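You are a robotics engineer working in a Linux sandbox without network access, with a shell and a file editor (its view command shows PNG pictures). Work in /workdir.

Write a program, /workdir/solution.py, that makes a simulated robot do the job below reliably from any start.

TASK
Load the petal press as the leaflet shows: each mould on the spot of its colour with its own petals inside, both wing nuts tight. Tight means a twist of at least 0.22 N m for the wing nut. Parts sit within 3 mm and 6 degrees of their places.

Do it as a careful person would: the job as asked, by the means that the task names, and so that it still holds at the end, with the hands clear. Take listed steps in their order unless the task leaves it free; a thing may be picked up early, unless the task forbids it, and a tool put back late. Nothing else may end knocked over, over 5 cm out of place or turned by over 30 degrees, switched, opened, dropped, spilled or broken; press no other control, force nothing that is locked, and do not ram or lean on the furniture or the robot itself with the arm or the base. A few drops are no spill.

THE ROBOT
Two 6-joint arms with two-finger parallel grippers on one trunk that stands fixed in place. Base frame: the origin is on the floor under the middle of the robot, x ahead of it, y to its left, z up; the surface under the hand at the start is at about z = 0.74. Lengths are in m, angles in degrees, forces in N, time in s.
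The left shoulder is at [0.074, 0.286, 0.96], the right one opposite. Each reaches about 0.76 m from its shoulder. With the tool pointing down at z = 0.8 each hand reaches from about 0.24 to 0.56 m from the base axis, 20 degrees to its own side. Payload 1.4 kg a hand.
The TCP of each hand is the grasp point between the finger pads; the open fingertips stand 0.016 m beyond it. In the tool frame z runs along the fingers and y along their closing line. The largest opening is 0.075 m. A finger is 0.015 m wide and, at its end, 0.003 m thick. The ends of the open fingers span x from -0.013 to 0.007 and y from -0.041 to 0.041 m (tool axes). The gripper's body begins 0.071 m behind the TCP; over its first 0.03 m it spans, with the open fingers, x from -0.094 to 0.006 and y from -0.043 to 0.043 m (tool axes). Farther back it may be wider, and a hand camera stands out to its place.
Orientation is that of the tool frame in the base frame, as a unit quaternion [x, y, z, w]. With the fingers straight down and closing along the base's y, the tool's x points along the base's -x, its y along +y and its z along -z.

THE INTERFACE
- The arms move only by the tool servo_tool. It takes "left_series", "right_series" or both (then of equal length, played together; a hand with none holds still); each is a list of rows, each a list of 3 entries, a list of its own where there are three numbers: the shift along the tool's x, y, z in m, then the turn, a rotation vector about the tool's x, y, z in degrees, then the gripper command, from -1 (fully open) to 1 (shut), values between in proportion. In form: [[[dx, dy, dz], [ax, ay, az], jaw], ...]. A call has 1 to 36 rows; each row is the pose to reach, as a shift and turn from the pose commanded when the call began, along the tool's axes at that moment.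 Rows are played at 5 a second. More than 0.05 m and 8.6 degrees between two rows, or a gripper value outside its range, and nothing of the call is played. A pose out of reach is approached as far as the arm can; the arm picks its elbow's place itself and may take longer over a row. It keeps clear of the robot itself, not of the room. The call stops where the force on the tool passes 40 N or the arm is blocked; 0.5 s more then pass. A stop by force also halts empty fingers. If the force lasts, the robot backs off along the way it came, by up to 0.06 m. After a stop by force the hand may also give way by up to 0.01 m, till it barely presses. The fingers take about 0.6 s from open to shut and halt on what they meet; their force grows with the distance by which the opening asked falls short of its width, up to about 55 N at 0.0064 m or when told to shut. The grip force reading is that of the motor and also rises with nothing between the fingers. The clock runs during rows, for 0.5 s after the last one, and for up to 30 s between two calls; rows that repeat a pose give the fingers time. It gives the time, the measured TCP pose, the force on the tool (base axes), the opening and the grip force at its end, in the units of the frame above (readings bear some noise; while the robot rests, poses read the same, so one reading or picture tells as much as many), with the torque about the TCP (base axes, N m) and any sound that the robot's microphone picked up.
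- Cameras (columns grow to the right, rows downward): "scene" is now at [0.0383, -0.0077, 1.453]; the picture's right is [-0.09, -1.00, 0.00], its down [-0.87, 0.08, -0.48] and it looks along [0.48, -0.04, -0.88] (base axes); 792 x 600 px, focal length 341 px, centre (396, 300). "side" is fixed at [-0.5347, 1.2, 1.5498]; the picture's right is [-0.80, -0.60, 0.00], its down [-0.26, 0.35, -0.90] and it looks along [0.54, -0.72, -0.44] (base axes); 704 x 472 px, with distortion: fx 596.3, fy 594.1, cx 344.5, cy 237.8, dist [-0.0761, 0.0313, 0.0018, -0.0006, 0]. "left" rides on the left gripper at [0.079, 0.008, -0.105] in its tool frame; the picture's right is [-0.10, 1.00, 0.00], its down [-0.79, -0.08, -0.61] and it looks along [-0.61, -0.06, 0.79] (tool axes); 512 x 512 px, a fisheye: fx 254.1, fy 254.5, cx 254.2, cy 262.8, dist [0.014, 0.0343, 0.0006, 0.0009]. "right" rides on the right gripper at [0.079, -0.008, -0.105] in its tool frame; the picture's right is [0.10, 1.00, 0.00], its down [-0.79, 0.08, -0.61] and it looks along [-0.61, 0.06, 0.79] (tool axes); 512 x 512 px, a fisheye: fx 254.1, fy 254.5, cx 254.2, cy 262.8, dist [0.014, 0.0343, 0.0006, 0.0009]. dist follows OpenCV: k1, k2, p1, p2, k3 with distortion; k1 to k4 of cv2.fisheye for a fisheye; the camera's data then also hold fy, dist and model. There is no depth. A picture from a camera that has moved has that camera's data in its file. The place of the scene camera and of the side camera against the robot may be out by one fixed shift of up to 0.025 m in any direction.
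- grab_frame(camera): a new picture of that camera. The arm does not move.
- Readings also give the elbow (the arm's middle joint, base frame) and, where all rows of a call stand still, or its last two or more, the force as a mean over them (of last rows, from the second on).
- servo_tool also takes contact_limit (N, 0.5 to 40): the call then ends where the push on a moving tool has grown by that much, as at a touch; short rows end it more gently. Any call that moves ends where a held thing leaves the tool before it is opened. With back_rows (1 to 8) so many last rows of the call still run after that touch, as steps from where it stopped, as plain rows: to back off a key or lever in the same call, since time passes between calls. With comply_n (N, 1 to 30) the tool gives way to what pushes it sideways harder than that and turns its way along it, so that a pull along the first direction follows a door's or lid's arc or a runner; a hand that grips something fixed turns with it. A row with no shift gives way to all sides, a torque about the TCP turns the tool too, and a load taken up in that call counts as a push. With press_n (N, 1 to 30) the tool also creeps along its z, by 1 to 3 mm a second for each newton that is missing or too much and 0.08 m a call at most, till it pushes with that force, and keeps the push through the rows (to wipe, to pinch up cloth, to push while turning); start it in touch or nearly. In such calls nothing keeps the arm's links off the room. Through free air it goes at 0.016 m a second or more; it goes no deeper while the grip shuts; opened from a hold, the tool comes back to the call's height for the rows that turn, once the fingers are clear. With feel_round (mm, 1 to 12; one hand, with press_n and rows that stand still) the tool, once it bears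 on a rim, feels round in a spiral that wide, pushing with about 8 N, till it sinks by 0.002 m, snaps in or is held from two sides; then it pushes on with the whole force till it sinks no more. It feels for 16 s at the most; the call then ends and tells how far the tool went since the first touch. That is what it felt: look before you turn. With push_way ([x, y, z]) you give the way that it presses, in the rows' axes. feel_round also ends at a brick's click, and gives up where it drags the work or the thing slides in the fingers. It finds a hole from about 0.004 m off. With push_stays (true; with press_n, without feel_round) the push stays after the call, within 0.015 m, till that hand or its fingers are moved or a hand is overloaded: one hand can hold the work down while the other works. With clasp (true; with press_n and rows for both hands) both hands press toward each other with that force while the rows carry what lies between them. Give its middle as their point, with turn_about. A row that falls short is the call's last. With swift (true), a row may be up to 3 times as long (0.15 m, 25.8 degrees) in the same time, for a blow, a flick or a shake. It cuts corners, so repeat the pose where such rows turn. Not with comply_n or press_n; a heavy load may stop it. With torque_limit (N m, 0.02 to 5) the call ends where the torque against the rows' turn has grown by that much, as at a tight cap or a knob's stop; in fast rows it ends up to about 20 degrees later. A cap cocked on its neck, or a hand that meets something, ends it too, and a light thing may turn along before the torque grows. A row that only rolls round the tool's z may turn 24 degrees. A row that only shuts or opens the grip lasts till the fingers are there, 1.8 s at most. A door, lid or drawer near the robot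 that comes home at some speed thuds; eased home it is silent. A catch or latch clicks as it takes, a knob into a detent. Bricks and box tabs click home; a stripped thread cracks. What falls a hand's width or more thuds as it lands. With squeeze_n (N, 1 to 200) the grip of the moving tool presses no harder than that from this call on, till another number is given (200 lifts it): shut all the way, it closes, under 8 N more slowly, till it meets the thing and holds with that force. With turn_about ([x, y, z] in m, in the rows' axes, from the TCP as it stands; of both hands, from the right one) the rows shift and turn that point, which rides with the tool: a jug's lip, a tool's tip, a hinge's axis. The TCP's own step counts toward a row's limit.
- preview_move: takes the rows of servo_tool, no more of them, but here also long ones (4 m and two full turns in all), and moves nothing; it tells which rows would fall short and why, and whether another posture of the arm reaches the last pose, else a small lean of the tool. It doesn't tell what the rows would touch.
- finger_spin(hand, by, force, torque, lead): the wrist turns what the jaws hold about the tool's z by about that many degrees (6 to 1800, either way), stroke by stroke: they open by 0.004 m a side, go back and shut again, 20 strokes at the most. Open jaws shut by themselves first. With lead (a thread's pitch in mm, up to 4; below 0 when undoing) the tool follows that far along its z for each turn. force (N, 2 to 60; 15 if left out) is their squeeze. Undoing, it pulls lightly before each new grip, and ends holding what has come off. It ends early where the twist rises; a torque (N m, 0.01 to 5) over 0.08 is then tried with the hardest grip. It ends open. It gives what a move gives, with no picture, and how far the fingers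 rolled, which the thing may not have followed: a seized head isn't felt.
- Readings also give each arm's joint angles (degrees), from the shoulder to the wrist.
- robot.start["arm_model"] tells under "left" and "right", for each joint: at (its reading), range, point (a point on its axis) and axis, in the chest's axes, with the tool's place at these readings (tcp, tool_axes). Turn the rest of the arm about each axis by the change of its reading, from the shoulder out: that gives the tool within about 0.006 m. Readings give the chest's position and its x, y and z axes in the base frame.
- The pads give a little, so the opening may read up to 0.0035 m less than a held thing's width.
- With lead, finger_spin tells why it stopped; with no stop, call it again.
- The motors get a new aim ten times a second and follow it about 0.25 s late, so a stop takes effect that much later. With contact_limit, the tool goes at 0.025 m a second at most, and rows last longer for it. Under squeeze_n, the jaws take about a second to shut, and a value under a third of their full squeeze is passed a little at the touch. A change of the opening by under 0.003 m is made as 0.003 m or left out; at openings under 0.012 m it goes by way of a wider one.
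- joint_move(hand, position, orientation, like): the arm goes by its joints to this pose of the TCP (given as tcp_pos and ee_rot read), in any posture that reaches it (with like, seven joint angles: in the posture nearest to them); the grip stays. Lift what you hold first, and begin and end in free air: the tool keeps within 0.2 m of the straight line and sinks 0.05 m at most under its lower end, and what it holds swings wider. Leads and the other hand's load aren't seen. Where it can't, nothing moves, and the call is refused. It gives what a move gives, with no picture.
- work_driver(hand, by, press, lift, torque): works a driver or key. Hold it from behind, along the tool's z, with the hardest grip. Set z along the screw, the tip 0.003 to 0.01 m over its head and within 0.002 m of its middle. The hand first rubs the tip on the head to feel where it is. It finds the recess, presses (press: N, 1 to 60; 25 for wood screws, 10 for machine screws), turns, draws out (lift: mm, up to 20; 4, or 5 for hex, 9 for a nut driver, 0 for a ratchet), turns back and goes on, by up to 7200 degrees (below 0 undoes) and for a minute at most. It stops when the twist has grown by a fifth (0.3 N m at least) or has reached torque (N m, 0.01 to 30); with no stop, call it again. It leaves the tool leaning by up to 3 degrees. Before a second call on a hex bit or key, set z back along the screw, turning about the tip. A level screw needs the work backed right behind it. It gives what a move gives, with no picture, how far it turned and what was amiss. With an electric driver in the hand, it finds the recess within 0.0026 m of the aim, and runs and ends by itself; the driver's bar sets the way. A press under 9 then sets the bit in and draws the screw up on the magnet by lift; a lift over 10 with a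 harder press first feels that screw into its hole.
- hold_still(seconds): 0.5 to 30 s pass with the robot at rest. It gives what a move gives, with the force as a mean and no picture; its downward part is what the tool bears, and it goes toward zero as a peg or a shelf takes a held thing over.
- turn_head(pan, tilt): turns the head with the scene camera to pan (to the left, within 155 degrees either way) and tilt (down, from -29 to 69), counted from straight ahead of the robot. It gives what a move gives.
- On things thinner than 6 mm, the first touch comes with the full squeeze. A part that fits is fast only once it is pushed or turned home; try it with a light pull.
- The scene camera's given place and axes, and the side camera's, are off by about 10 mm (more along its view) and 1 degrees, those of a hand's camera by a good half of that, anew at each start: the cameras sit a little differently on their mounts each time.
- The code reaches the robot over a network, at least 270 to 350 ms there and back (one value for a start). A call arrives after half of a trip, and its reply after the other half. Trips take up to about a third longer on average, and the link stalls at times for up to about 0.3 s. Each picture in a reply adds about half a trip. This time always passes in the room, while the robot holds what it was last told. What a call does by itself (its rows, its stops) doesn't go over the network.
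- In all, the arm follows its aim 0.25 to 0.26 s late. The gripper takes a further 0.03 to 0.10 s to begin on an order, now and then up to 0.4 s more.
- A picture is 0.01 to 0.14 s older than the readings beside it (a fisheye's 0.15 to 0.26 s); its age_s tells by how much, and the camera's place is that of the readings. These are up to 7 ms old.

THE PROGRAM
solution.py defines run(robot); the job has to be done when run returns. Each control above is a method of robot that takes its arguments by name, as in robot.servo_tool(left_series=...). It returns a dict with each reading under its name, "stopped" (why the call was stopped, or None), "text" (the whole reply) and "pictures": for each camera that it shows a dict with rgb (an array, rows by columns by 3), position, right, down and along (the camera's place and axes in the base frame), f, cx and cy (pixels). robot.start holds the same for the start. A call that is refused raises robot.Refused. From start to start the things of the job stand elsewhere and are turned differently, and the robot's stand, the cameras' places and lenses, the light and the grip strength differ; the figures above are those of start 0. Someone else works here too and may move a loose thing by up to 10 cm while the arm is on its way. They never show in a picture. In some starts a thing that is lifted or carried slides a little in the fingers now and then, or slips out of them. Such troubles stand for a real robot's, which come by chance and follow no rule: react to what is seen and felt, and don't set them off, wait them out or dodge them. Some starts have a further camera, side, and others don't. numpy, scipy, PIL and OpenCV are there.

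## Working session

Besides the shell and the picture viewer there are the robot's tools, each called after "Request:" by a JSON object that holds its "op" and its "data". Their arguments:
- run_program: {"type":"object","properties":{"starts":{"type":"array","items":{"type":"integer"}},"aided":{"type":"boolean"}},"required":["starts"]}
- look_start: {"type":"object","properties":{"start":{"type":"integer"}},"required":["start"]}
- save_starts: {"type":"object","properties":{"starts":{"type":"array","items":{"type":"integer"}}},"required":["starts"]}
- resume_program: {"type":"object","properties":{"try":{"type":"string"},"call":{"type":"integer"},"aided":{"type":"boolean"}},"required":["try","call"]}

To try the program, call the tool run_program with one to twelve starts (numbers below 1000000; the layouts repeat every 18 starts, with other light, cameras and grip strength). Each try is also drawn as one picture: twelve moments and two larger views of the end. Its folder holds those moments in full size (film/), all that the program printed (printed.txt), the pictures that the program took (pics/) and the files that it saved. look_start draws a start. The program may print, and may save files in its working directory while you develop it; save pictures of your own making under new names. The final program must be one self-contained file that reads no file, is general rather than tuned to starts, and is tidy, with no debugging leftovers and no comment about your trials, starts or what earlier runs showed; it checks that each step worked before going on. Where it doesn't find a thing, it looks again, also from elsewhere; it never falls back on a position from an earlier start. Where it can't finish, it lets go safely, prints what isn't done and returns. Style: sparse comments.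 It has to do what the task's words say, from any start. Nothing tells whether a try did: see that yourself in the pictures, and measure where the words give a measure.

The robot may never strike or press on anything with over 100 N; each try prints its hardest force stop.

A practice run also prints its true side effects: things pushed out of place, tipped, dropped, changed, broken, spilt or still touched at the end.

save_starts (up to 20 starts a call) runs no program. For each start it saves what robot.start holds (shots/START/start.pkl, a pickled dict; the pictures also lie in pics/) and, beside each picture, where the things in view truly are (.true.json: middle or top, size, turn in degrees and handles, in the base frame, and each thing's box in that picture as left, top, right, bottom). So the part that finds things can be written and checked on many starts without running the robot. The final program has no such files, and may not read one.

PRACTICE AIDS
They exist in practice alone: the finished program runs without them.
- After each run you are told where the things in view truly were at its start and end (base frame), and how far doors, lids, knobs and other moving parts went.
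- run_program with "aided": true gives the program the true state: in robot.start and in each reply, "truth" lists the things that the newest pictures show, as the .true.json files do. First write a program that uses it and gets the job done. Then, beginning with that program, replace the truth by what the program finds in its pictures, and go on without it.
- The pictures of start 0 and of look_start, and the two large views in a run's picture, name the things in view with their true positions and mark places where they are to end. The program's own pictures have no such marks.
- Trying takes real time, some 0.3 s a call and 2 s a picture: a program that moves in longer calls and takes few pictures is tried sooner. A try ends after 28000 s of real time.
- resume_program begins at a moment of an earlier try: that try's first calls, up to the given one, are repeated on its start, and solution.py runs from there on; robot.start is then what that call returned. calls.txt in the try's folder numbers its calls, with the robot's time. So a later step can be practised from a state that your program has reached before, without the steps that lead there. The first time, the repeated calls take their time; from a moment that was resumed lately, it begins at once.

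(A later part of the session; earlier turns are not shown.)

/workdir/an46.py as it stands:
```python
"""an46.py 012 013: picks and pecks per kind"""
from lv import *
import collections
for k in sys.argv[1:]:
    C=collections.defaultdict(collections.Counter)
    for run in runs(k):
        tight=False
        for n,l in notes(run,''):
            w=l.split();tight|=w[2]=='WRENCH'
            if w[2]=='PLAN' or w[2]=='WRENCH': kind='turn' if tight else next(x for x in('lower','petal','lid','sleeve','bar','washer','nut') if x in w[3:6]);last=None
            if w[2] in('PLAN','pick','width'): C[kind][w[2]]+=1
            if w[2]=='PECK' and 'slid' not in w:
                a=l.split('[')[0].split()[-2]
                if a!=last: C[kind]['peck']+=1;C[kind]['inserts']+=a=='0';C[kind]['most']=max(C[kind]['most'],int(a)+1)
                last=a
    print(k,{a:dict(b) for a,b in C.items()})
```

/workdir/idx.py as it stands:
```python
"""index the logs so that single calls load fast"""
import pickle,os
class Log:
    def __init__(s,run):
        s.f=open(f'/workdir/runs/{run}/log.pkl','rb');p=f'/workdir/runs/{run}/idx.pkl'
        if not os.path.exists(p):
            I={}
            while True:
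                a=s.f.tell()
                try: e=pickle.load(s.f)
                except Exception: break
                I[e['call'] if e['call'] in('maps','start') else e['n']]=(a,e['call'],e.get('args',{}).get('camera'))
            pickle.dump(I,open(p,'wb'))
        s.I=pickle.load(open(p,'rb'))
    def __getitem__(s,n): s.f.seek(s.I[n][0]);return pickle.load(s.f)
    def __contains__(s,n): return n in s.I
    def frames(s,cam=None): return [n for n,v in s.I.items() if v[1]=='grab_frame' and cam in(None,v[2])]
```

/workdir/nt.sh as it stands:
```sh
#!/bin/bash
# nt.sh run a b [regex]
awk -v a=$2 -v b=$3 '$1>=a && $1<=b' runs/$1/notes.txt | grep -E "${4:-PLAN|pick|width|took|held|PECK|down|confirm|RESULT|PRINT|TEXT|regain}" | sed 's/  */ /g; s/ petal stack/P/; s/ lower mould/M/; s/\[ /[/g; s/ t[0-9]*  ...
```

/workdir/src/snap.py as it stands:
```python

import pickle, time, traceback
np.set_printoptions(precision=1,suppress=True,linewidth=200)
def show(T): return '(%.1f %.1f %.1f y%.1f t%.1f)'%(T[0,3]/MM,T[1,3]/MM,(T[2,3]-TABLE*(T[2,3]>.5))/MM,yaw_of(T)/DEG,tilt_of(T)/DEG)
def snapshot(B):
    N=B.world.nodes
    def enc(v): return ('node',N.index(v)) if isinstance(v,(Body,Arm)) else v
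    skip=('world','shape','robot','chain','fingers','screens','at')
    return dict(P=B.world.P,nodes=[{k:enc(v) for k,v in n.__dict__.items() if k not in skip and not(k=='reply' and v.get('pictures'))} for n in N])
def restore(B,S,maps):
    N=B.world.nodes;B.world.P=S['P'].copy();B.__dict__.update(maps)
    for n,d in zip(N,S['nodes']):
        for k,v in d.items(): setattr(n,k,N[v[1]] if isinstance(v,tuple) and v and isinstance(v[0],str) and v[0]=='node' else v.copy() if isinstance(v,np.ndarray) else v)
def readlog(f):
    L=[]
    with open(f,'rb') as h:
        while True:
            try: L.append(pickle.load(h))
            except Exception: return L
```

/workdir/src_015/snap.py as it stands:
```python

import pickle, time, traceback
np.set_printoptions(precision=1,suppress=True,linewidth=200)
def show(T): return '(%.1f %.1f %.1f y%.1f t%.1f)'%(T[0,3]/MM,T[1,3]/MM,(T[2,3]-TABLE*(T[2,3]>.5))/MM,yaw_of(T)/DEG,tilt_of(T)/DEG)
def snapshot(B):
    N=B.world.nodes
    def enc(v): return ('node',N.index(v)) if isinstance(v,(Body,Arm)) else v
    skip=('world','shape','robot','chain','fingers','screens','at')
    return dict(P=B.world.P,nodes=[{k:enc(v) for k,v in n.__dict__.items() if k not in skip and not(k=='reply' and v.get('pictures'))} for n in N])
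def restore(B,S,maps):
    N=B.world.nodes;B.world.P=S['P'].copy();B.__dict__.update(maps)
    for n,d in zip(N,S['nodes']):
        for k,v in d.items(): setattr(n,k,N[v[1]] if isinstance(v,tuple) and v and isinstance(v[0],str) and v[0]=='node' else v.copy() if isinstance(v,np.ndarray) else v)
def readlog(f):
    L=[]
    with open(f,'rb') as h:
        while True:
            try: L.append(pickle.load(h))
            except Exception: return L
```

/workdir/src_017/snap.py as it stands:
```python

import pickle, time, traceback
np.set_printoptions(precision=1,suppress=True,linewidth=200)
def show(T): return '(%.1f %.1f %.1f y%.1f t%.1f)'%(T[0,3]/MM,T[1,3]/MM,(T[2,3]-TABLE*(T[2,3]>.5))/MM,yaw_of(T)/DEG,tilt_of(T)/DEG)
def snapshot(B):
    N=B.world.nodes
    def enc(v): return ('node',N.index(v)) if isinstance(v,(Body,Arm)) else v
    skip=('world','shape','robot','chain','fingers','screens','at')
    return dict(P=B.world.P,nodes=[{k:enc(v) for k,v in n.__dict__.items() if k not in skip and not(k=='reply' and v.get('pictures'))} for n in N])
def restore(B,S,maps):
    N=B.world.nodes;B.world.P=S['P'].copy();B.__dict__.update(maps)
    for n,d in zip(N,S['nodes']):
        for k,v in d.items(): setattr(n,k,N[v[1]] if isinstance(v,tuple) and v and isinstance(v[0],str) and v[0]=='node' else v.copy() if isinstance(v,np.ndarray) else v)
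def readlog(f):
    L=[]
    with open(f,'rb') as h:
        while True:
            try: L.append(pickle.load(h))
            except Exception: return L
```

```bash
cd /workdir && cat src/parts.py src/find.py src/world.py
```

```text
# ---------------------------------------------------------------- the kit

PAIRS = {"white": "pink", "blue": "red", "teal": "orange", "yellow": "purple"}
PETALS = {
    "pink": mirrored([(2.7, -21), (6.8, -9.5), (10.6, 3.6), (12, 13.6), (9.3, 19.6), (4.5, 21)]),
    "red": mirrored([(2.5, -17.5), (12, -6), (15.5, 4.5), (12.8, 12.5), (5, 17.5)]),
    "orange": mirrored([(2.2, -13.5), (11.5, -4), (17, 5.5), (14.8, 10.5), (6, 13.5)]),
    "purple": mirrored([(3, -21.5), (7, -13), (8.5, -3), (7.3, 6), (4.5, 14.5), (1, 21.5)]),
}
HOLLOW = {"pink": 0.0, "red": 1.5, "orange": 1.5, "purple": 0.5}
MOULD = mirrored([(22, -27), (22, 18), (13, 27)])
PLATE, RIB, PITCH, STUD, STUD_TOP, LEAD, PEDESTAL = 16.0, 5.0, 49.6, 124.2, 84.0, 1.25, 16.0
ROUND = ("sleeve", "washer")
HEIGHT = {"base": PLATE, "lower": 16.0, "petal": 7.0, "lid": 14.0, "sleeve": 34.0, "bar": 14.0, "washer": 6.0,
          "nut": 11.0}


def base_shape():
    s = Shape().solid(prism(rectangle(-145, 145, -41.9, 41.9), 0, PLATE), "slate")
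    for k, colour in enumerate(PAIRS):
        x = PITCH * (k - 1.5)
        s.mark(circle(10.9, x, 0, 32), PLATE, colour, "slate").mark(circle(4, x, -37), PLATE, colour, "slate")
        for g in (1, -1):
            s.solid(prism([(x + g * 22.8, 27.7), (x + g * 14.5, 27.7), (x + g * 22.8, 19.4)], PLATE, PLATE + RIB),
                    "slate")
    for x in PITCH * np.arange(-2, 3):
        s.solid(prism(rectangle(x - 2, x + 2, -27.7, 27.7), PLATE, PLATE + RIB), "slate")
    for g in (1, -1):
        s.solid(prism(rectangle(-101.2, 101.2, g * 27.7, g * 31.6), PLATE, PLATE + RIB), "slate")
        s.solid(prism(circle(3.55, g * STUD, 0, 16), PLATE, STUD_TOP), "steel")
    return s.done()


def lower_shape(colour):
    s = Shape().solid(prism(MOULD, 0, HEIGHT["lower"]), colour)
    for x in (15.5, -15.5):
        s.solid(np.r_[prism(circle(1.6, x, -19.5, 10), HEIGHT["lower"], 24.7), at(circle(0.6, x, -19.5, 10), 26.9)],
                "steel")
    return s.done()


def lid_shape(colour):
    top, petal = HEIGHT["lid"], PAIRS[colour]
    s = Shape().solid(prism(MOULD, 0, top), colour)
    s.mark(0.6 * (PETALS[petal] + (0, HOLLOW[petal] + 5)), top, petal, colour)
    for x in (15.5, -15.5):
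        s.mark(circle(2.4, x, -19.5, 12), top, "hole", colour)
    return s.done()


def petal_shape(colour):
    return Shape().solid(prism(PETALS[colour], 0, HEIGHT["petal"]), colour).done()


def ring_shape(radius, height, paint, bore=4.85):
    return Shape().solid(prism(circle(radius), 0, height), paint).mark(circle(bore), height, "hole", paint)


def bar_shape():
    s = Shape().solid(prism(rectangle(-142.2, 142.2, -16, 16), 0, HEIGHT["bar"]), "beech")
    for x in (STUD, -STUD):
        s.mark(circle(4.85, x), HEIGHT["bar"], "hole", "beech")
    return s.done()


def nut_shape():
    s = ring_shape(8, HEIGHT["nut"], "brass", 4.6)
    wing = [(7.5, 3), (15.5, 7), (18.8, 15), (18.3, 19.5), (15.5, 21.5), (12.5, 19.5), (7.5, 11)]
    for g in (1, -1):
        s.solid([(g * x, y, z) for x, z in wing for y in (-1.8, 1.8)], "brass")
    return s.done()


def board_shape():
    s = Shape().solid(prism(rectangle(-104, 104, -27, 27), 0, 6), "beech")
    for x in (-78, -26, 26, 78):
        s.solid(prism(rectangle(x - 5, x + 5, -10, 10), 6, 16), "beech", False)
    return s.done()


TIP, FRONT, BACK = 16.0, 6.0, -7.9


def finger_section(depth, side, grow=0.0, count=2):
    inner = np.interp(depth, (0, 26.8, 60, 85), (-0.5, 0.65, 2.8, 2.8)) - grow
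    outer = np.interp(depth, (0, 26.8, 60, 85), (1.56, 6.5, 20.4, 34)) + grow
    return [(x, side * y, TIP - depth + grow * (depth == 0)) for y in (inner, outer)
            for x in np.linspace(FRONT + grow, BACK - 0.9 * depth - grow, count)]


def finger_shape(side, grow=0.0):
    s = Shape()
    for a, b in ((0, 26.8), (26.8, 60), (60, 85)):
        s.solid(finger_section(a, side, grow) + finger_section(b, side, grow), "black", b < 85 and not grow)
    r = s.done().rows
    inner, front = (r[:, 7] * side < -0.9) | (r[:, 13] * side < -0.9), r[:, 0] > (FRONT - 0.1) * MM
    keep = (front & ~inner & (r[:, 2] > (TIP - 52) * MM)) | (~front & inner & (r[:, 2] > (TIP - 40) * MM))
    s.rows, s.rank = r[keep], s.rank[keep]
    return s


def palm_shape():
    s = Shape().solid(prism(rectangle(-94, 10, -55, 55), -110, -60), "black", False)
    return s.solid(prism(circle(36, -44, 0, 12), -230, -100), "black", False).done()


# ---------------------------------------------------------------- finding parts anywhere on the table

CELL = 2 * MM
CORNER = np.array([0.12, -0.78])
CELLS = (350, 730)
LEAST = {"petal": 0.44, "sleeve": 0.65, "washer": 0.62, "nut": 0.65}


def cell_of(P):
    index = np.clip(np.rint((P[..., :2] - CORNER) / CELL).astype(int), 0, np.array(CELLS) - 1)
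    return index[..., 0], index[..., 1]


def disc(radius):
    return cv2.getStructuringElement(cv2.MORPH_ELLIPSE, (2 * round(radius / CELL) + 1,) * 2)


def opened(mask, radius):
    return cv2.morphologyEx(mask.astype(np.uint8), cv2.MORPH_OPEN, disc(radius)) > 0


def distance_from(mask):
    return cv2.distanceTransform((~mask).astype(np.uint8), cv2.DIST_L2, 5) * CELL


def solids(bodies):
    return [(b.shape, b.pose()) for b in bodies if b.known]


def in_view(view, shape, T, others):
    """The share of a part that is in the picture and not behind other things."""
    P = apply(T, shape.rows[::5, :3])
    free = view.lens.shows(view.pixels(P))
    if others:
        free &= cast(view.pose[:3, 3], P, others)[0] > 0.998
    return free.mean()


def probes(body):
    """Groups of (points on the part in mm, paint, weight) that tell it from its surroundings; the first is central."""
    centre, paint = np.zeros((1, 2)), body.paint
    rim = np.r_[MOULD, (MOULD + np.roll(MOULD, 1, 0)) / 2]
    if body.kind == "base":
        spots = [(centre + (PITCH * (k - 1.5), 0), colour, 0.2) for k, colour in enumerate(PAIRS)]
        return [(centre, paint, 0.0), (grid((-136, -110, -50, 0, 50, 110, 136), (-35, 35)), paint, 1), *spots]
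    if body.kind == "bar":
        return [(centre + (STUD, 0), "hole", 0.5), (centre - (STUD, 0), "hole", 0.5),
                (grid((-136, -110, -70, -25, 25, 70, 110, 136), (-8, 8)), "wood", 1)]
    if body.kind == "lid":
        return [(centre, paint, -0.3), (rim * 0.75, paint, 1), (rim * 1.4, paint, -0.7), (centre, PAIRS[paint], 0.3)]
    if body.kind == "lower":
        return [(centre, paint, 0.1), (rim * 0.75, paint, 1), (rim * 1.4, paint, -0.7),
                (circle(4, 0, 3, 4), PAIRS[paint], -1)]
    if body.kind == "petal":
        return [(centre, paint, 0.1), (PETALS[paint] * 0.8, paint, 1), (PETALS[paint] * 1.5, paint, -0.7)]
    inside, outside = {"sleeve": (5, 27), "washer": (8, 19), "nut": (6, 27)}[body.kind]
    return [(centre, paint, 0.0), (circle(inside, n=8), paint, 1), (circle(outside, n=12), paint, -1),
            (circle(outside, n=12), "wood", 0.3)]


class Top:
    """A picture laid flat at some height over the table."""

    def __init__(self, view, level=TABLE + 12 * MM):
        self.view, self.level, self.eye, self.maps = view, level, view.pose[:3, 3].copy(), {}
        P = at(grid(*map(np.arange, CELLS)) * CELL + CORNER, self.level).reshape(*CELLS, 3)
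        uv = view.lens.project(apply(inv(view.pose), P).astype(np.float32))
        self.points, self.shown = P, view.lens.shows(uv)
        self.hue = hue(sample(view.image, uv))

    def like(self, paint):
        if paint not in self.maps:
            light = self.hue[2]
            if paint == "hole":
                ring = disc(10 * MM) - np.pad(disc(8 * MM), 1)
                value = cv2.dilate(np.clip((cv2.erode(light, ring) - light) / 0.7, 0, 1), disc(6 * MM))
            elif paint == "black":
                value = np.clip((math.log(105) - light) / 0.3, 0, 1) * (1 - self.like("brass") * (light > math.log(70)))
            else:
                wanted, wood = hue(PAINTS[paint]), hue(PAINTS["wood"])
                apart = math.hypot(wanted[0] - wood[0], wanted[1] - wood[1])
                off = np.hypot(self.hue[0] - wanted[0], self.hue[1] - wanted[1]) / max(0.16, 0.45 * apart)
                dim = (light - wanted[2]) / (0.75 if paint == "brass" else 0.55)
                value = 1 / (1 + np.square(np.square(off)) + np.square(np.square(dim)))
            self.maps[paint] = (value * self.shown).astype(np.float32)
        return self.maps[paint]

    def moved(self, P, z):
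        """Points slid along their lines of sight to a height."""
        return self.eye + (P - self.eye) * (z - self.eye[2]) / (P[..., 2:] - self.eye[2])

    def covered(self, things):
        mask = np.zeros(CELLS, np.uint8)
        for shape, T in things:
            for _, corners, _ in shape.solids:
                P = apply(T, corners)
                if P[:, 2].max() < self.eye[2] - 0.01:
                    outline = np.stack(cell_of(self.moved(P, self.level))[::-1], -1)
                    cv2.fillConvexPoly(mask, cv2.convexHull(outline.astype(np.int32)), 1)
        return mask > 0

    def guesses(self, body, area, count):
        groups = probes(body)
        first = cv2.blur(self.like(groups[0][1]), ({"bar": 11, "lid": 19}.get(body.kind, 7),) * 2) * area
        if body.kind == "bar":
            first *= first >= cv2.dilate(first, disc(10 * MM))
        else:
            first[1::2] = first[:, 1::2] = 0
        seeds = np.argwhere(first > 0.25)
        turns = {"base": 120, "bar": 360, "lid": 12, "lower": 12, "petal": 24}.get(body.kind, 1)
        yaws = np.arange(turns) * 2 * math.pi / turns
        R = rot_axis(2, yaws)[:, :2, :2]
        pad = 140
        flat_seeds = (seeds + pad) @ (CELLS[1] + 2 * pad, 1)
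        score = np.zeros((len(seeds), turns), np.float32)
        for points, paint, weight in groups:
            like = np.pad(self.like(paint), pad).ravel()
            for p in (points - groups[0][0]) * MM / CELL:
                offset = np.rint(R @ p).astype(int) @ (CELLS[1] + 2 * pad, 1)
                score += weight / len(points) * like[flat_seeds[:, None] + offset]
        found = []
        while len(found) < count and score.size and score.max() > 0.25:
            i, k = np.unravel_index(score.argmax(), score.shape)
            xy = seeds[i] * CELL + CORNER - R[k] @ groups[0][0][0] * MM
            found.append((score[i, k] / sum(max(g[2], 0) for g in groups), np.r_[xy, self.level], yaws[k]))
            score[norm(seeds - seeds[i]) * CELL < 24 * MM] = 0
        return [f for f in found if f[0] > found[0][0] - 0.3]

    def find(self, body, area, others, ground):
        """The best match of a part as (score, pose); it may lie on the ground or on other things."""
        best = (0.0, None)
        for colour, P, yaw in self.guesses(body, area, 4):
            reach = cast(self.eye, P[None], others)[0][0] if others else np.inf
            under = self.eye[2] + (P - self.eye)[2] * reach
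            for floor in [ground] + [under] * (TABLE < float(under) < TABLE + 0.07):
                x, y, _ = self.moved(P, floor + HEIGHT[body.kind] * MM * (0.5 if body.kind == "sleeve" else 0.8))
                fit, T = best_turn(self.view, body, flat(x, y, floor, yaw), others)
                shown = min(1, in_view(self.view, body.shape, T, others) + 0.15)
                best = max(best, ((0.7 * fit + 0.3 * colour) * shown, T), key=lambda b: b[0])
        return best


def snap(view, shape, T, others, reach, swing):
    """Slides and turns a level part until its edges meet the picture's."""
    pixel = norm(view.pose[:3, 3] - T[:3, 3]) / view.lens.f[0]
    score = 0.0
    for step in (max(1.6 * pixel, reach / 4), 0.6 * pixel):
        edges = view.edges([(shape, T)], others, np.clip(shape.radius / pixel / 9, 1, 10))
        if len(edges) < 10:
            return 0.0, T
        turn = max(step / shape.radius, swing / 4)
        trials = grid(span(reach, step), span(reach, step), [0], [0], [0], span(swing, turn))
        fits = view.sweep(edges, [T], T[:3, 3], trials, max(1.2, 0.9 * step / pixel))
        score, x = fits.max(), trials[fits.argmax()]
        T = pose(rot(x[3:]) @ T[:3, :3], T[:3, 3] + x[:3])
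        reach, swing = min(reach, step), min(swing, turn)
    return score, T


def best_turn(view, body, T, others):
    turns, swing = {"base": (1, 3), "bar": (1, 1.5), "lid": (8, 22), "lower": (8, 22), "petal": (6, 25),
                    "nut": (6, 15)}.get(body.kind, (1, 0))
    period, reach = math.pi if body.kind == "nut" else 2 * math.pi, 7 * MM * (body.seat is None)
    return max((snap(view, body.shape, T @ flat(0, 0, 0, period * k / turns), others, reach, swing * DEG)
                for k in range(turns)), key=lambda s: s[0])


# ---------------------------------------------------------------- what is where: one Kalman filter

def lever(link, start, end):
    link = link.copy()
    link[:3] += np.cross(link[3:].T, end - start).T
    return link


def sigmas(xy, z, tilt, yaw):
    return np.array([xy * MM, xy * MM, z * MM, tilt * DEG, tilt * DEG, yaw * DEG])


class Body:
    """A rigid thing whose pose is estimated against its parent: the room, the press or a hand."""

    def __init__(self, world, name, kind=None, shape=None, paint=None):
        self.world, self.name, self.kind, self.shape, self.paint = world, name, kind, shape, paint
        self.at = world.claim(self, 6)
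        self.parent, self.local, self.seat = None, np.eye(4), None
        self.known = self.sure = False
        self.seen, self.support = 0, 0.0

    def put(self, T, sigma, parent=None):
        self.local = T if parent is None else inv(parent.pose()) @ T
        self.parent, self.known, self.seat = parent, True, None
        self.world.reset(self.at, sigma)

    def yaw_doubt(self, rim):
        """The turn in degrees that shifts the rim by so many millimetres."""
        return 0.01 if self.kind in ROUND else rim * MM / self.shape.radius / DEG

    def move(self, T):
        self.local = twist(untwist(self.local @ inv(self.pose()) @ T))

    def forget(self):
        self.local, self.parent, self.known, self.seat = self.pose(), None, False, None

    def hang(self, parent):
        """Changes the parent, and keeps the pose and all that is known about it."""
        T, L = self.pose(), self.link()
        if parent is not None:
            L -= lever(parent.link(), parent.pose()[:3, 3], T[:3, 3])
        F = np.eye(len(self.world.P))
        F[self.at] = np.kron(np.eye(2), T[:3, :3].T) @ L
        self.world.P = F @ self.world.P @ F.T
        self.local, self.parent = T if parent is None else inv(parent.pose()) @ T, parent

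    def doubt(self, shifts, turns, about):
        """Allows for shifts, and turns about a point, of about these sizes in the room's axes."""
        T, turns = self.pose(), np.reshape(turns, (-1, 3))
        V = np.r_[np.c_[shifts, np.zeros_like(shifts)], np.c_[np.cross(turns, T[:3, 3] - about), turns]]
        V = V @ np.kron(np.eye(2), T[:3, :3])
        self.world.P[np.ix_(self.at, self.at)] += V.T @ V

    def pose(self, x=None):
        T = self.local if x is None else self.local @ twist(x[self.at])
        return T if self.parent is None else self.parent.pose(x) @ T

    def link(self):
        T = self.pose()
        if self.parent is None:
            L = np.zeros((6, len(self.world.P)))
        else:
            L = lever(self.parent.link(), self.parent.pose()[:3, 3], T[:3, 3])
        L[:3, self.at[:3]] = L[3:, self.at[3:]] = T[:3, :3]
        return L

    def absorb(self, x):
        self.local = twist(untwist(self.local @ twist(x[self.at])))

    def missed(self):
        return self.seen >= 12 and self.support < 0.42

    def gone(self):
        return self.seen >= (20 if self.seat is None else 50) and self.support < 0.18


class World:
    NOISE = 3.0

    def __init__(self):
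        self.nodes, self.P = [], np.zeros((0, 0))

    def claim(self, node, size):
        self.nodes.append(node)
        self.P = np.pad(self.P, (0, size))
        index = np.arange(len(self.P) - size, len(self.P))
        self.reset(index, 1e-5)
        return index

    def reset(self, index, sigma):
        self.fade(index, 0.0, sigma)

    def fade(self, index, keep, sigma):
        self.P[index] *= keep
        self.P[:, index] *= keep
        self.P[index, index] += (1 - keep ** 2) * np.square(sigma)

    def loosen(self, index, sigma):
        self.P[index, index] += np.square(sigma)

    def absorb(self, x, P):
        for node in self.nodes:
            node.absorb(x)
        self.P = (P + P.T) / 2


class Match:
    """Brings the modelled edges onto one picture; x is the correction of the world found so far."""

    def __init__(self, world, view, camera, bodies, screens=()):
        self.world, self.view, self.camera, self.bodies, self.screens = world, view, camera, bodies, screens
        self.x = np.zeros(len(world.P))
        self.P = world.P.copy()

    def model(self, x, bodies):
        return self.camera.pose(x), [b.pose(x) for b in bodies]

    def edges(self, bodies, spacing):
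        self.view.pose = self.camera.pose(self.x)
        others = [(b.shape, b.pose(self.x)) for b in self.bodies if b not in bodies]
        others += [(shape, node.pose(self.x)) for shape, node in self.screens if node not in bodies]
        return self.view.edges([(b.shape, b.pose(self.x)) for b in bodies], others, spacing)

    def search(self, bodies, spacing, least=1.2, rounds=4):
        """Tries a grid along the most uncertain directions, as long as these shift the edges by pixels."""
        for _ in range(rounds):
            edges = self.edges(bodies, spacing)
            if len(edges) < 8:
                return
            plain = (edges.inner != edges.outer) & ~edges.shiny
            edges = edges[plain] if plain.sum() > 40 else edges
            edges = edges[::len(edges) // 160 + 1]
            eye, poses = self.model(self.x, bodies)
            P, uv, normal, J = self.view.place(edges, poses)
            eye, own = eye[:3, 3], self.camera.link()
            links = np.array([lever(b.link(), T[:3, 3], eye) - own for b, T in zip(bodies, poses)])
            G = (np.concatenate([J, np.cross((P - eye)[:, None], J)], 2) @ links[edges.owner]).reshape(-1, len(self.x))
            root = np.linalg.cholesky(self.P)
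            M = G @ root
            size, way = np.linalg.eigh(M.T @ M / len(edges))
            size, way = np.sqrt(size[-3:]), root @ way[:, -3:]
            if size[-1] < least:
                return
            step = max(1.5, (np.prod(6.5 * size + 2) / 2500) ** (1 / 3))
            trials = grid(*[span(3.2, step / s) for s in size])
            moved = (uv + (trials @ (G @ way).T).reshape(len(trials), -1, 2)).astype(np.float32)
            fits = self.view.contrast(edges, moved, normal.astype(np.float32), max(1.8, 0.9 * step))
            score = fits @ edges.weight / edges.weight.sum() - 0.006 * (trials ** 2).sum(1)
            self.x = self.x + way @ trials[score.argmax()]
            self.P = self.P - way * (size ** 2 / (size ** 2 + (0.65 * step) ** 2)) @ way.T

    def fit(self, bodies, spacing=4.0, windows=(3, 2, 1.4, 1, 0.8, 0.7)):
        """Returns the share of the edge samples that the picture confirms."""
        edges = self.edges(bodies, spacing)
        for b in bodies:
            b.seen, b.support = 0, 0.0
        if len(edges) < 6:
            return 0.0
        links = [node.link() for node in (self.camera, *bodies)]
        self.x, H, good = self.view.fit(edges, lambda x: self.model(x, bodies), links,
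                                        np.linalg.inv(self.world.P) * World.NOISE, self.x, windows)
        self.P = np.linalg.inv(H) * World.NOISE
        for i in np.unique(edges.owner):
            mine = edges.owner == i
            bodies[i].seen, bodies[i].support = mine.sum(), np.average(good[mine], weights=edges.weight[mine])
        return np.average(good, weights=edges.weight)
```

```bash
cd /workdir && sed -n 84,207p src/bench.py
```

```text
    def seek(self, top, body, least, screens=()):
        """Searches the free table, and also on top of other things near where the part was last seen."""
        others = [b for b in self.parts if b is not body and b.parent is not body]
        things = solids(others) + [(shape, node.pose()) for shape, node in screens]
        near = norm(top.points - top.moved(body.pose()[:3, 3], top.level)) < (0.06 if body.seat is None else 0)
        area = (near | ~top.covered(things)) & ~top.covered(solids(b for b in others if b.shape is body.shape))
        if body is not self.base:
            area &= self.whole_table if screens else self.table
        floors = {TABLE: area}
        if body.kind == "petal":
            racked = top.covered(solids([self.board])) | (not self.board.known)
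            floors = {TABLE: area & ~racked, TABLE + PEDESTAL * MM: area & racked}
        score, T = max((top.find(body, part, things, z) for z, part in floors.items()), key=lambda found: found[0])
        note("seek", body.name, round(score, 2), None if T is None else show(T))
        if score < least:
            return False
        loose = 0.05 if T[2, 3] in floors else 3
        body.put(T, sigmas(2.5, loose, loose, body.yaw_doubt(3.5)))
        body.sure, body.seen = False, 0
        return True

    def explore(self):
        """Maps the table and the kit from the head's first picture."""
        view = self.picture("scene")
        top, ground = Top(view), Top(view, TABLE)
        if not self.seek(top, self.base, 0.55):
            return False
        self.head.put(view.pose, sigmas(0.01, 0.01, 0.001, 0.001))
        self.map_table(ground)
        for b in self.parts[1:]:
            self.seek(top, b, LEAST.get(b.kind, 0.55))
        self.track(view, self.head)
        self.place_board()
        self.map_clutter(ground)
        self.doubt_head()
        return True

    def survey(self):
        """Looks with the head for all that is lost or has moved; the arms have to be out of the way."""
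        view = self.picture("scene")
        self.track(view, self.head)
        top, self.changed = Top(view), False
        for b in self.parts[1:]:
            if b.missed() and (b.parent is None or (b.seen >= 30 and b.support < 0.15)):
                b.forget()
        if self.base.support < 0.6 and self.seek(top, self.base, 0.45):
            self.track(view, self.head)
        for b in sorted(self.parts[1:], key=lambda b: b.known):
            if not b.known or b.missed():
                self.seek(top, b, 0.72 if b.known else LEAST.get(b.kind, 0.55))

    # ------------------------------------------------------------ following parts

    def track(self, view, camera, fingers=(), screens=(), held=None):
        """Updates the world from one picture and tells whether the picture agreed with it."""
        eye = camera.pose()[:3, 3]
        for b in self.parts:
            b.seen = 0
        scale = {b: view.lens.f[0] / norm(b.pose()[:3, 3] - eye) for b in self.parts if b.known}
        bodies = [b for b in scale if camera is self.head or scale[b] > 550]
        fixed = [b for b in bodies if b is not held]
        match = Match(self.world, view, camera, bodies, screens)
        if fingers:
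            match.search(fingers, 3)
        if fixed:
            match.search(fixed, 8)
            match.fit([*fixed, *fingers], 7, (4, 3, 2.5, 2, 1.6, 1.3))
        for b in bodies:
            doubt = np.sqrt(self.world.P[b.at, b.at]) * np.repeat((1, b.shape.radius), 3)
            view.pose, hand = camera.pose(match.x), [(shape, node.pose(match.x)) for shape, node in screens]
            if not b.sure and scale[b] > 900 and in_view(view, b.shape, b.pose(match.x), hand) > 0.9:
                others = [(o.shape, o.pose(match.x)) for o in bodies if o is not b]
                fit, T = best_turn(view, b, b.pose(match.x), others + hand)
                if fit > 0.55:
                    b.local = b.local @ twist(match.x[b.at]) @ inv(b.pose(match.x)) @ T @ inv(twist(match.x[b.at]))
                    b.sure = scale[b] > 1300
            elif doubt.max() * scale[b] > 1:
                match.search([b], 3, rounds=3)
        agreed = match.fit([*bodies, *fingers], 2 if self.mapped is None else 4)
        if any(b.missed() for b in bodies):
            agreed = match.fit([b for b in (*bodies, *fingers) if not b.missed()])
        note("track", camera.name, round(agreed, 2), "missed:", [(b.name, int(b.seen), round(float(b.support), 2)) for b in bodies if b.missed()])
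        self.world.absorb(match.x, match.P)
        view.pose = camera.pose()
        for b in fixed:
            if b.seat is None:
                self.world.loosen(b.at, sigmas(0.08, 0.005, 0.005, 0.003 / b.shape.radius))
        return agreed > 0.5

    def follow(self, view, arm):
        return self.track(view, arm.camera, [] if arm.holding else arm.fingers, arm.screens, arm.holding)

    def look(self, arm, wanted=None):
        """Takes a picture with a hand, and notes what has been moved."""
        view = self.picture(arm.name)
        self.follow(view, arm)
        if self.base.seen > 150 and self.base.support < 0.5:
            self.world.loosen(self.base.at, sigmas(5, 0, 0, 3))
            self.follow(view, arm)
        gone = [b for b in self.parts if b is not arm.holding and (b.missed() if b is wanted else b.gone())]
        for b in gone:
            if b.seat is None and b is not self.base:
                b.forget()
        if not all(b.known for b in self.parts):
            top = Top(view)
            gone = set(gone) - {b for b in self.parts if not b.known and self.seek(top, b, 0.66, arm.screens)}
        self.changed |= bool(gone)
        return view

    def confirm(self, view, arm, body, T, sigma, least):
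        """Takes a part as lying at T on the press if the picture supports that well enough."""
        before = body.local, body.parent, body.known, self.world.P.copy()
        body.put(T, sigma, self.base)
        match = Match(self.world, view, arm.camera, [b for b in self.parts if b.known], arm.screens)
        match.search([body], 3)
        match.fit([body], 3)
        note("confirm", body.name, body.support, least, match.x[body.at] / sigma)
        if body.support > least and norm(match.x[body.at] / sigma) < 6:
            self.world.absorb(match.x, match.P)
            body.sure = True
            return True
        body.local, body.parent, body.known, self.world.P = before
        return False
```

```bash
cd /workdir && python sm.py 017 | grep -o "== [0-9]*\|<[^>]*>" | tr '\n' ' ' | sed 's/== /\n/g'; echo; ./nt.sh 017_start39 18 40 'PLAN|pick|took|PECK|RESULT|PRINT|seek|TEXT|width' 200; python an46.py 017 | tail -20; grep -c "leant on\|out of reach" runs/017*/notes.txt
```

```text
36 <right arm stopped in row 8 (right hand): held thing left too> <The press loaded and tight.> 
37 <The press loaded and tight.> 
38 <fingers do not get round N2> <The press loaded and tight.> 
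39 <right arm stopped in row 13 (right hand): held thing left to> <yM not as it was> <tM has slipped out> <yM not as it was> <yM not as it was> <yM not as it was> <yM not as it was> <yM not as it was> <things have moved near yM> <Not done: yM not fitted; wP not fitted; bP not fitted; tP no> 
41 <The press loaded and tight.> 
43 <The press loaded and tight.> 
44 <grip on N2 failed> <fingers do not get round N2> <fingers do not get round N2> <The press loaded and tight.> 
45 <The press loaded and tight.> 
46 <things have moved near bM> <things have moved near bM> <The press loaded and tight.> 
48 <bL not as it was> <yL has slipped out> <yL has slipped out> <The press loaded and tight.> 
49 <things have moved near S2> <The press loaded and tight.> 
51 <The press loaded and tight.> 
18 PLAN yellowM right 22 44.0 4.7 True (393.6 128.6 0.0 y-89.2 t0.0) (401.8 -231.8 16.0 y-90.6 t0.0)
27 pick yellowM off [1.1 -2.3 3.1] [0.4 0. 0.2] support 0.83
30 pick yellowM off [-0.7 1.8 -1.3] [-0.3 0. -0.2] support 0.81
31 width 43.3 44.0 34.9
32 took yellowM [3.6 0.3 23.6] 0.91
34 TEXT servo_tool ['stopped in row 13 (right hand): the held thing left the tool; the commanded pose is now the measured one']
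34 PRINT the right arm stopped in row 13 (right hand): the held thing left the tool; the commanded pose is now the measured one
36 seek yellowM 0.5 (370.7 72.2 0.0 y-29.9 t0.0)
39 seek yellowM 0.85 (369.8 70.1 0.0 y-31.6 t0.0)
39 PLAN blueM right 15 44.0 3.9 True (409.1 22.2 -0.0 y-95.1 t0.0) (406.2 -137.6 16.0 y-90.9 t0.0)
017 {'lower': {'PLAN': 81, 'pick': 130, 'width': 72, 'peck': 66, 'inserts': 47, 'most': 5}, 'petal': {'PLAN': 45, 'pick': 76, 'width': 45}, 'lid': {'PLAN': 66, 'pick': 114, 'width': 65, 'peck': 73, 'inserts': 44, 'most': 7}, 'sleeve': {'PLAN': 23, 'pick': 39, 'width': 22, 'peck': 26, 'inserts': 22, 'most': 2}, 'bar': {'PLAN': 11, 'pick': 15, 'width': 11, 'peck': 12, 'inserts': 11, 'most': 2}, 'washer': {'PLAN': 22, 'pick': 42, 'width': 22, 'peck': 33, 'inserts': 22, 'most': 5}, 'nut': {'PLAN': 28, 'pick': 58, 'width': 26, 'peck': 41, 'inserts': 22, 'most': 9}, 'turn': {'pick': 431, 'width': 316}}
runs/017_start36/notes.txt:0
runs/017_start37/notes.txt:0
runs/017_start38/notes.txt:0
runs/017_start39/notes.txt:0
runs/017_start41/notes.txt:0
runs/017_start43/notes.txt:0
runs/017_start44/notes.txt:0
runs/017_start45/notes.txt:0
runs/017_start46/notes.txt:0
runs/017_start48/notes.txt:0
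runs/017_start49/notes.txt:0
runs/017_start51/notes.txt:0
```

```bash
cd /workdir && ./nt.sh 017_start39 58 72 'PLAN|pick|took|PECK|RESULT|PRINT|seek|TEXT|width|track' 200;  python lv.py 017_start39 32 70 k=4 s=1
```

```text
58 track right camera 0.8 missed: []
58 PECK blueM 0 4.29 [-0.2 0.1 0.5] [0.4 0.2 -0.1] 0.95 [2.7 0.2 24.2]
61 track right camera 0.85 missed: []
61 RESULT blueM True True [-0.3 -0. 0.5] [-0.4 -0.2 0.1] support 0.97 0.97
61 PLAN yellowM right 0 54.0 5.1 True (370.7 70.0 -0.0 y-29.1 t0.0) (404.9 -238.7 16.1 y-91.0 t0.1)
65 track right camera 0.89 missed: [('yellowM', 109, 0.36)]
65 seek yellowM 0.5 (370.6 67.6 0.0 y-24.5 t0.0)
65 PRINT yellowM is not as it was
67 track right camera 0.89 missed: []
67 seek yellowM 0.54 (370.6 67.9 0.0 y-24.5 t0.0)
70 track head camera 0.93 missed: []
70 seek yellowM 0.85 (370.1 69.7 0.0 y-30.0 t0.0)
70 PLAN whiteM left -10 44.0 5.8 False (501.3 285.8 -0.0 y153.5 t0.0) (300.0 -20.0 0.0 y180.0 t0.0)
```

View /workdir/a.png

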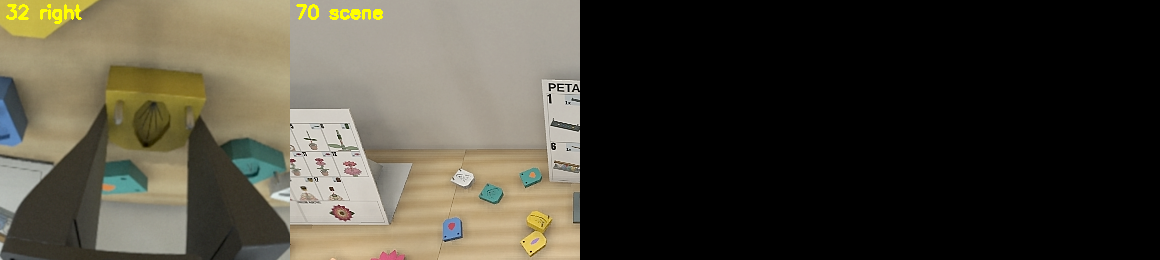

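```bash
cd /workdir && python lv.py 017_start39 36 65 67 195 c=0,0,512,512 k=4 s=1; cat lv.py | head -70
```

```text
"""lv.py run n1 n2 ... [o] [c=x0,y0,x1,y1] [s=scale] [k=cols] : pictures of a log (o: overlay of the state after it)"""
from dev import *
import dev
exec(open('/workdir/src/snap.py').read())
class Fake:
    def grab_frame(self,camera): return dict(pictures={camera:self.pic})
from idx import Log
def opening(run):
    L=Log(run);R=Fake();R.start=L['start']['reply'];job=Job(R);R.job=job
    return L,R,job.bench,L['maps']['maps'] if 'maps' in L else {}
def state(L,B,maps,n):
    while 'state' not in L[n]: n+=1
    restore(B,pickle.loads(L[n]['state']),maps)
def notes(run,word): return [(int(l.split()[0]),l.strip()) for l in open(f'/workdir/runs/{run}/notes.txt') if word in l and l[0].isdigit()]
def runs(k): return sorted([r.split('/')[-1] for r in glob.glob(f'/workdir/runs/{k}_*')],key=lambda r:int(r.split('start')[1]))
def pic(e):
    c,p=list(e['reply']['pictures'].items())[0];return c,dict(p,rgb=cv2.imdecode(p['rgb'],1))
if __name__=='__main__':
    A=sys.argv[2:];O=dict(a.split('=') for a in A if '=' in a);L,R,B,maps=opening(sys.argv[1]);ims=[]
    crop=eval(O.get('c','110,130,400,390'));s=int(O.get('s',2))
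    for n in [int(a) for a in A if a.isdigit()]:
        while L[n]['call']!='grab_frame': n+=1
        c,p=pic(L[n]);v=View(p)
        if 'o' in A and n+1 in L:
            restore(B,pickle.loads(L[n+1]['state']),maps);a=B.arms[c=='right'];v.pose=(B.head if c=='scene' else a.camera).pose()
            m=draw(v,solids(B.parts),[] if c=='scene' else [(sh,nd.pose()) for sh,nd in a.screens],s,crop)
        else:
            m=cv2.resize((255*np.clip(p['rgb'][crop[1]:crop[3],crop[0]:crop[2],::-1]/255,0,1)**float(O.get('g',.8))).astype('uint8'),None,fx=s,fy=s,interpolation=cv2.INTER_CUBIC)
        m=np.ascontiguousarray(m);cv2.putText(m,'%d %s'%(n,c),(5,18),0,0.6,(0,255,255),2);ims.append(m)
    mont(ims,O.get('f','a.png'),int(O.get('k',min(3,len(ims)))),1,flip=False)
```

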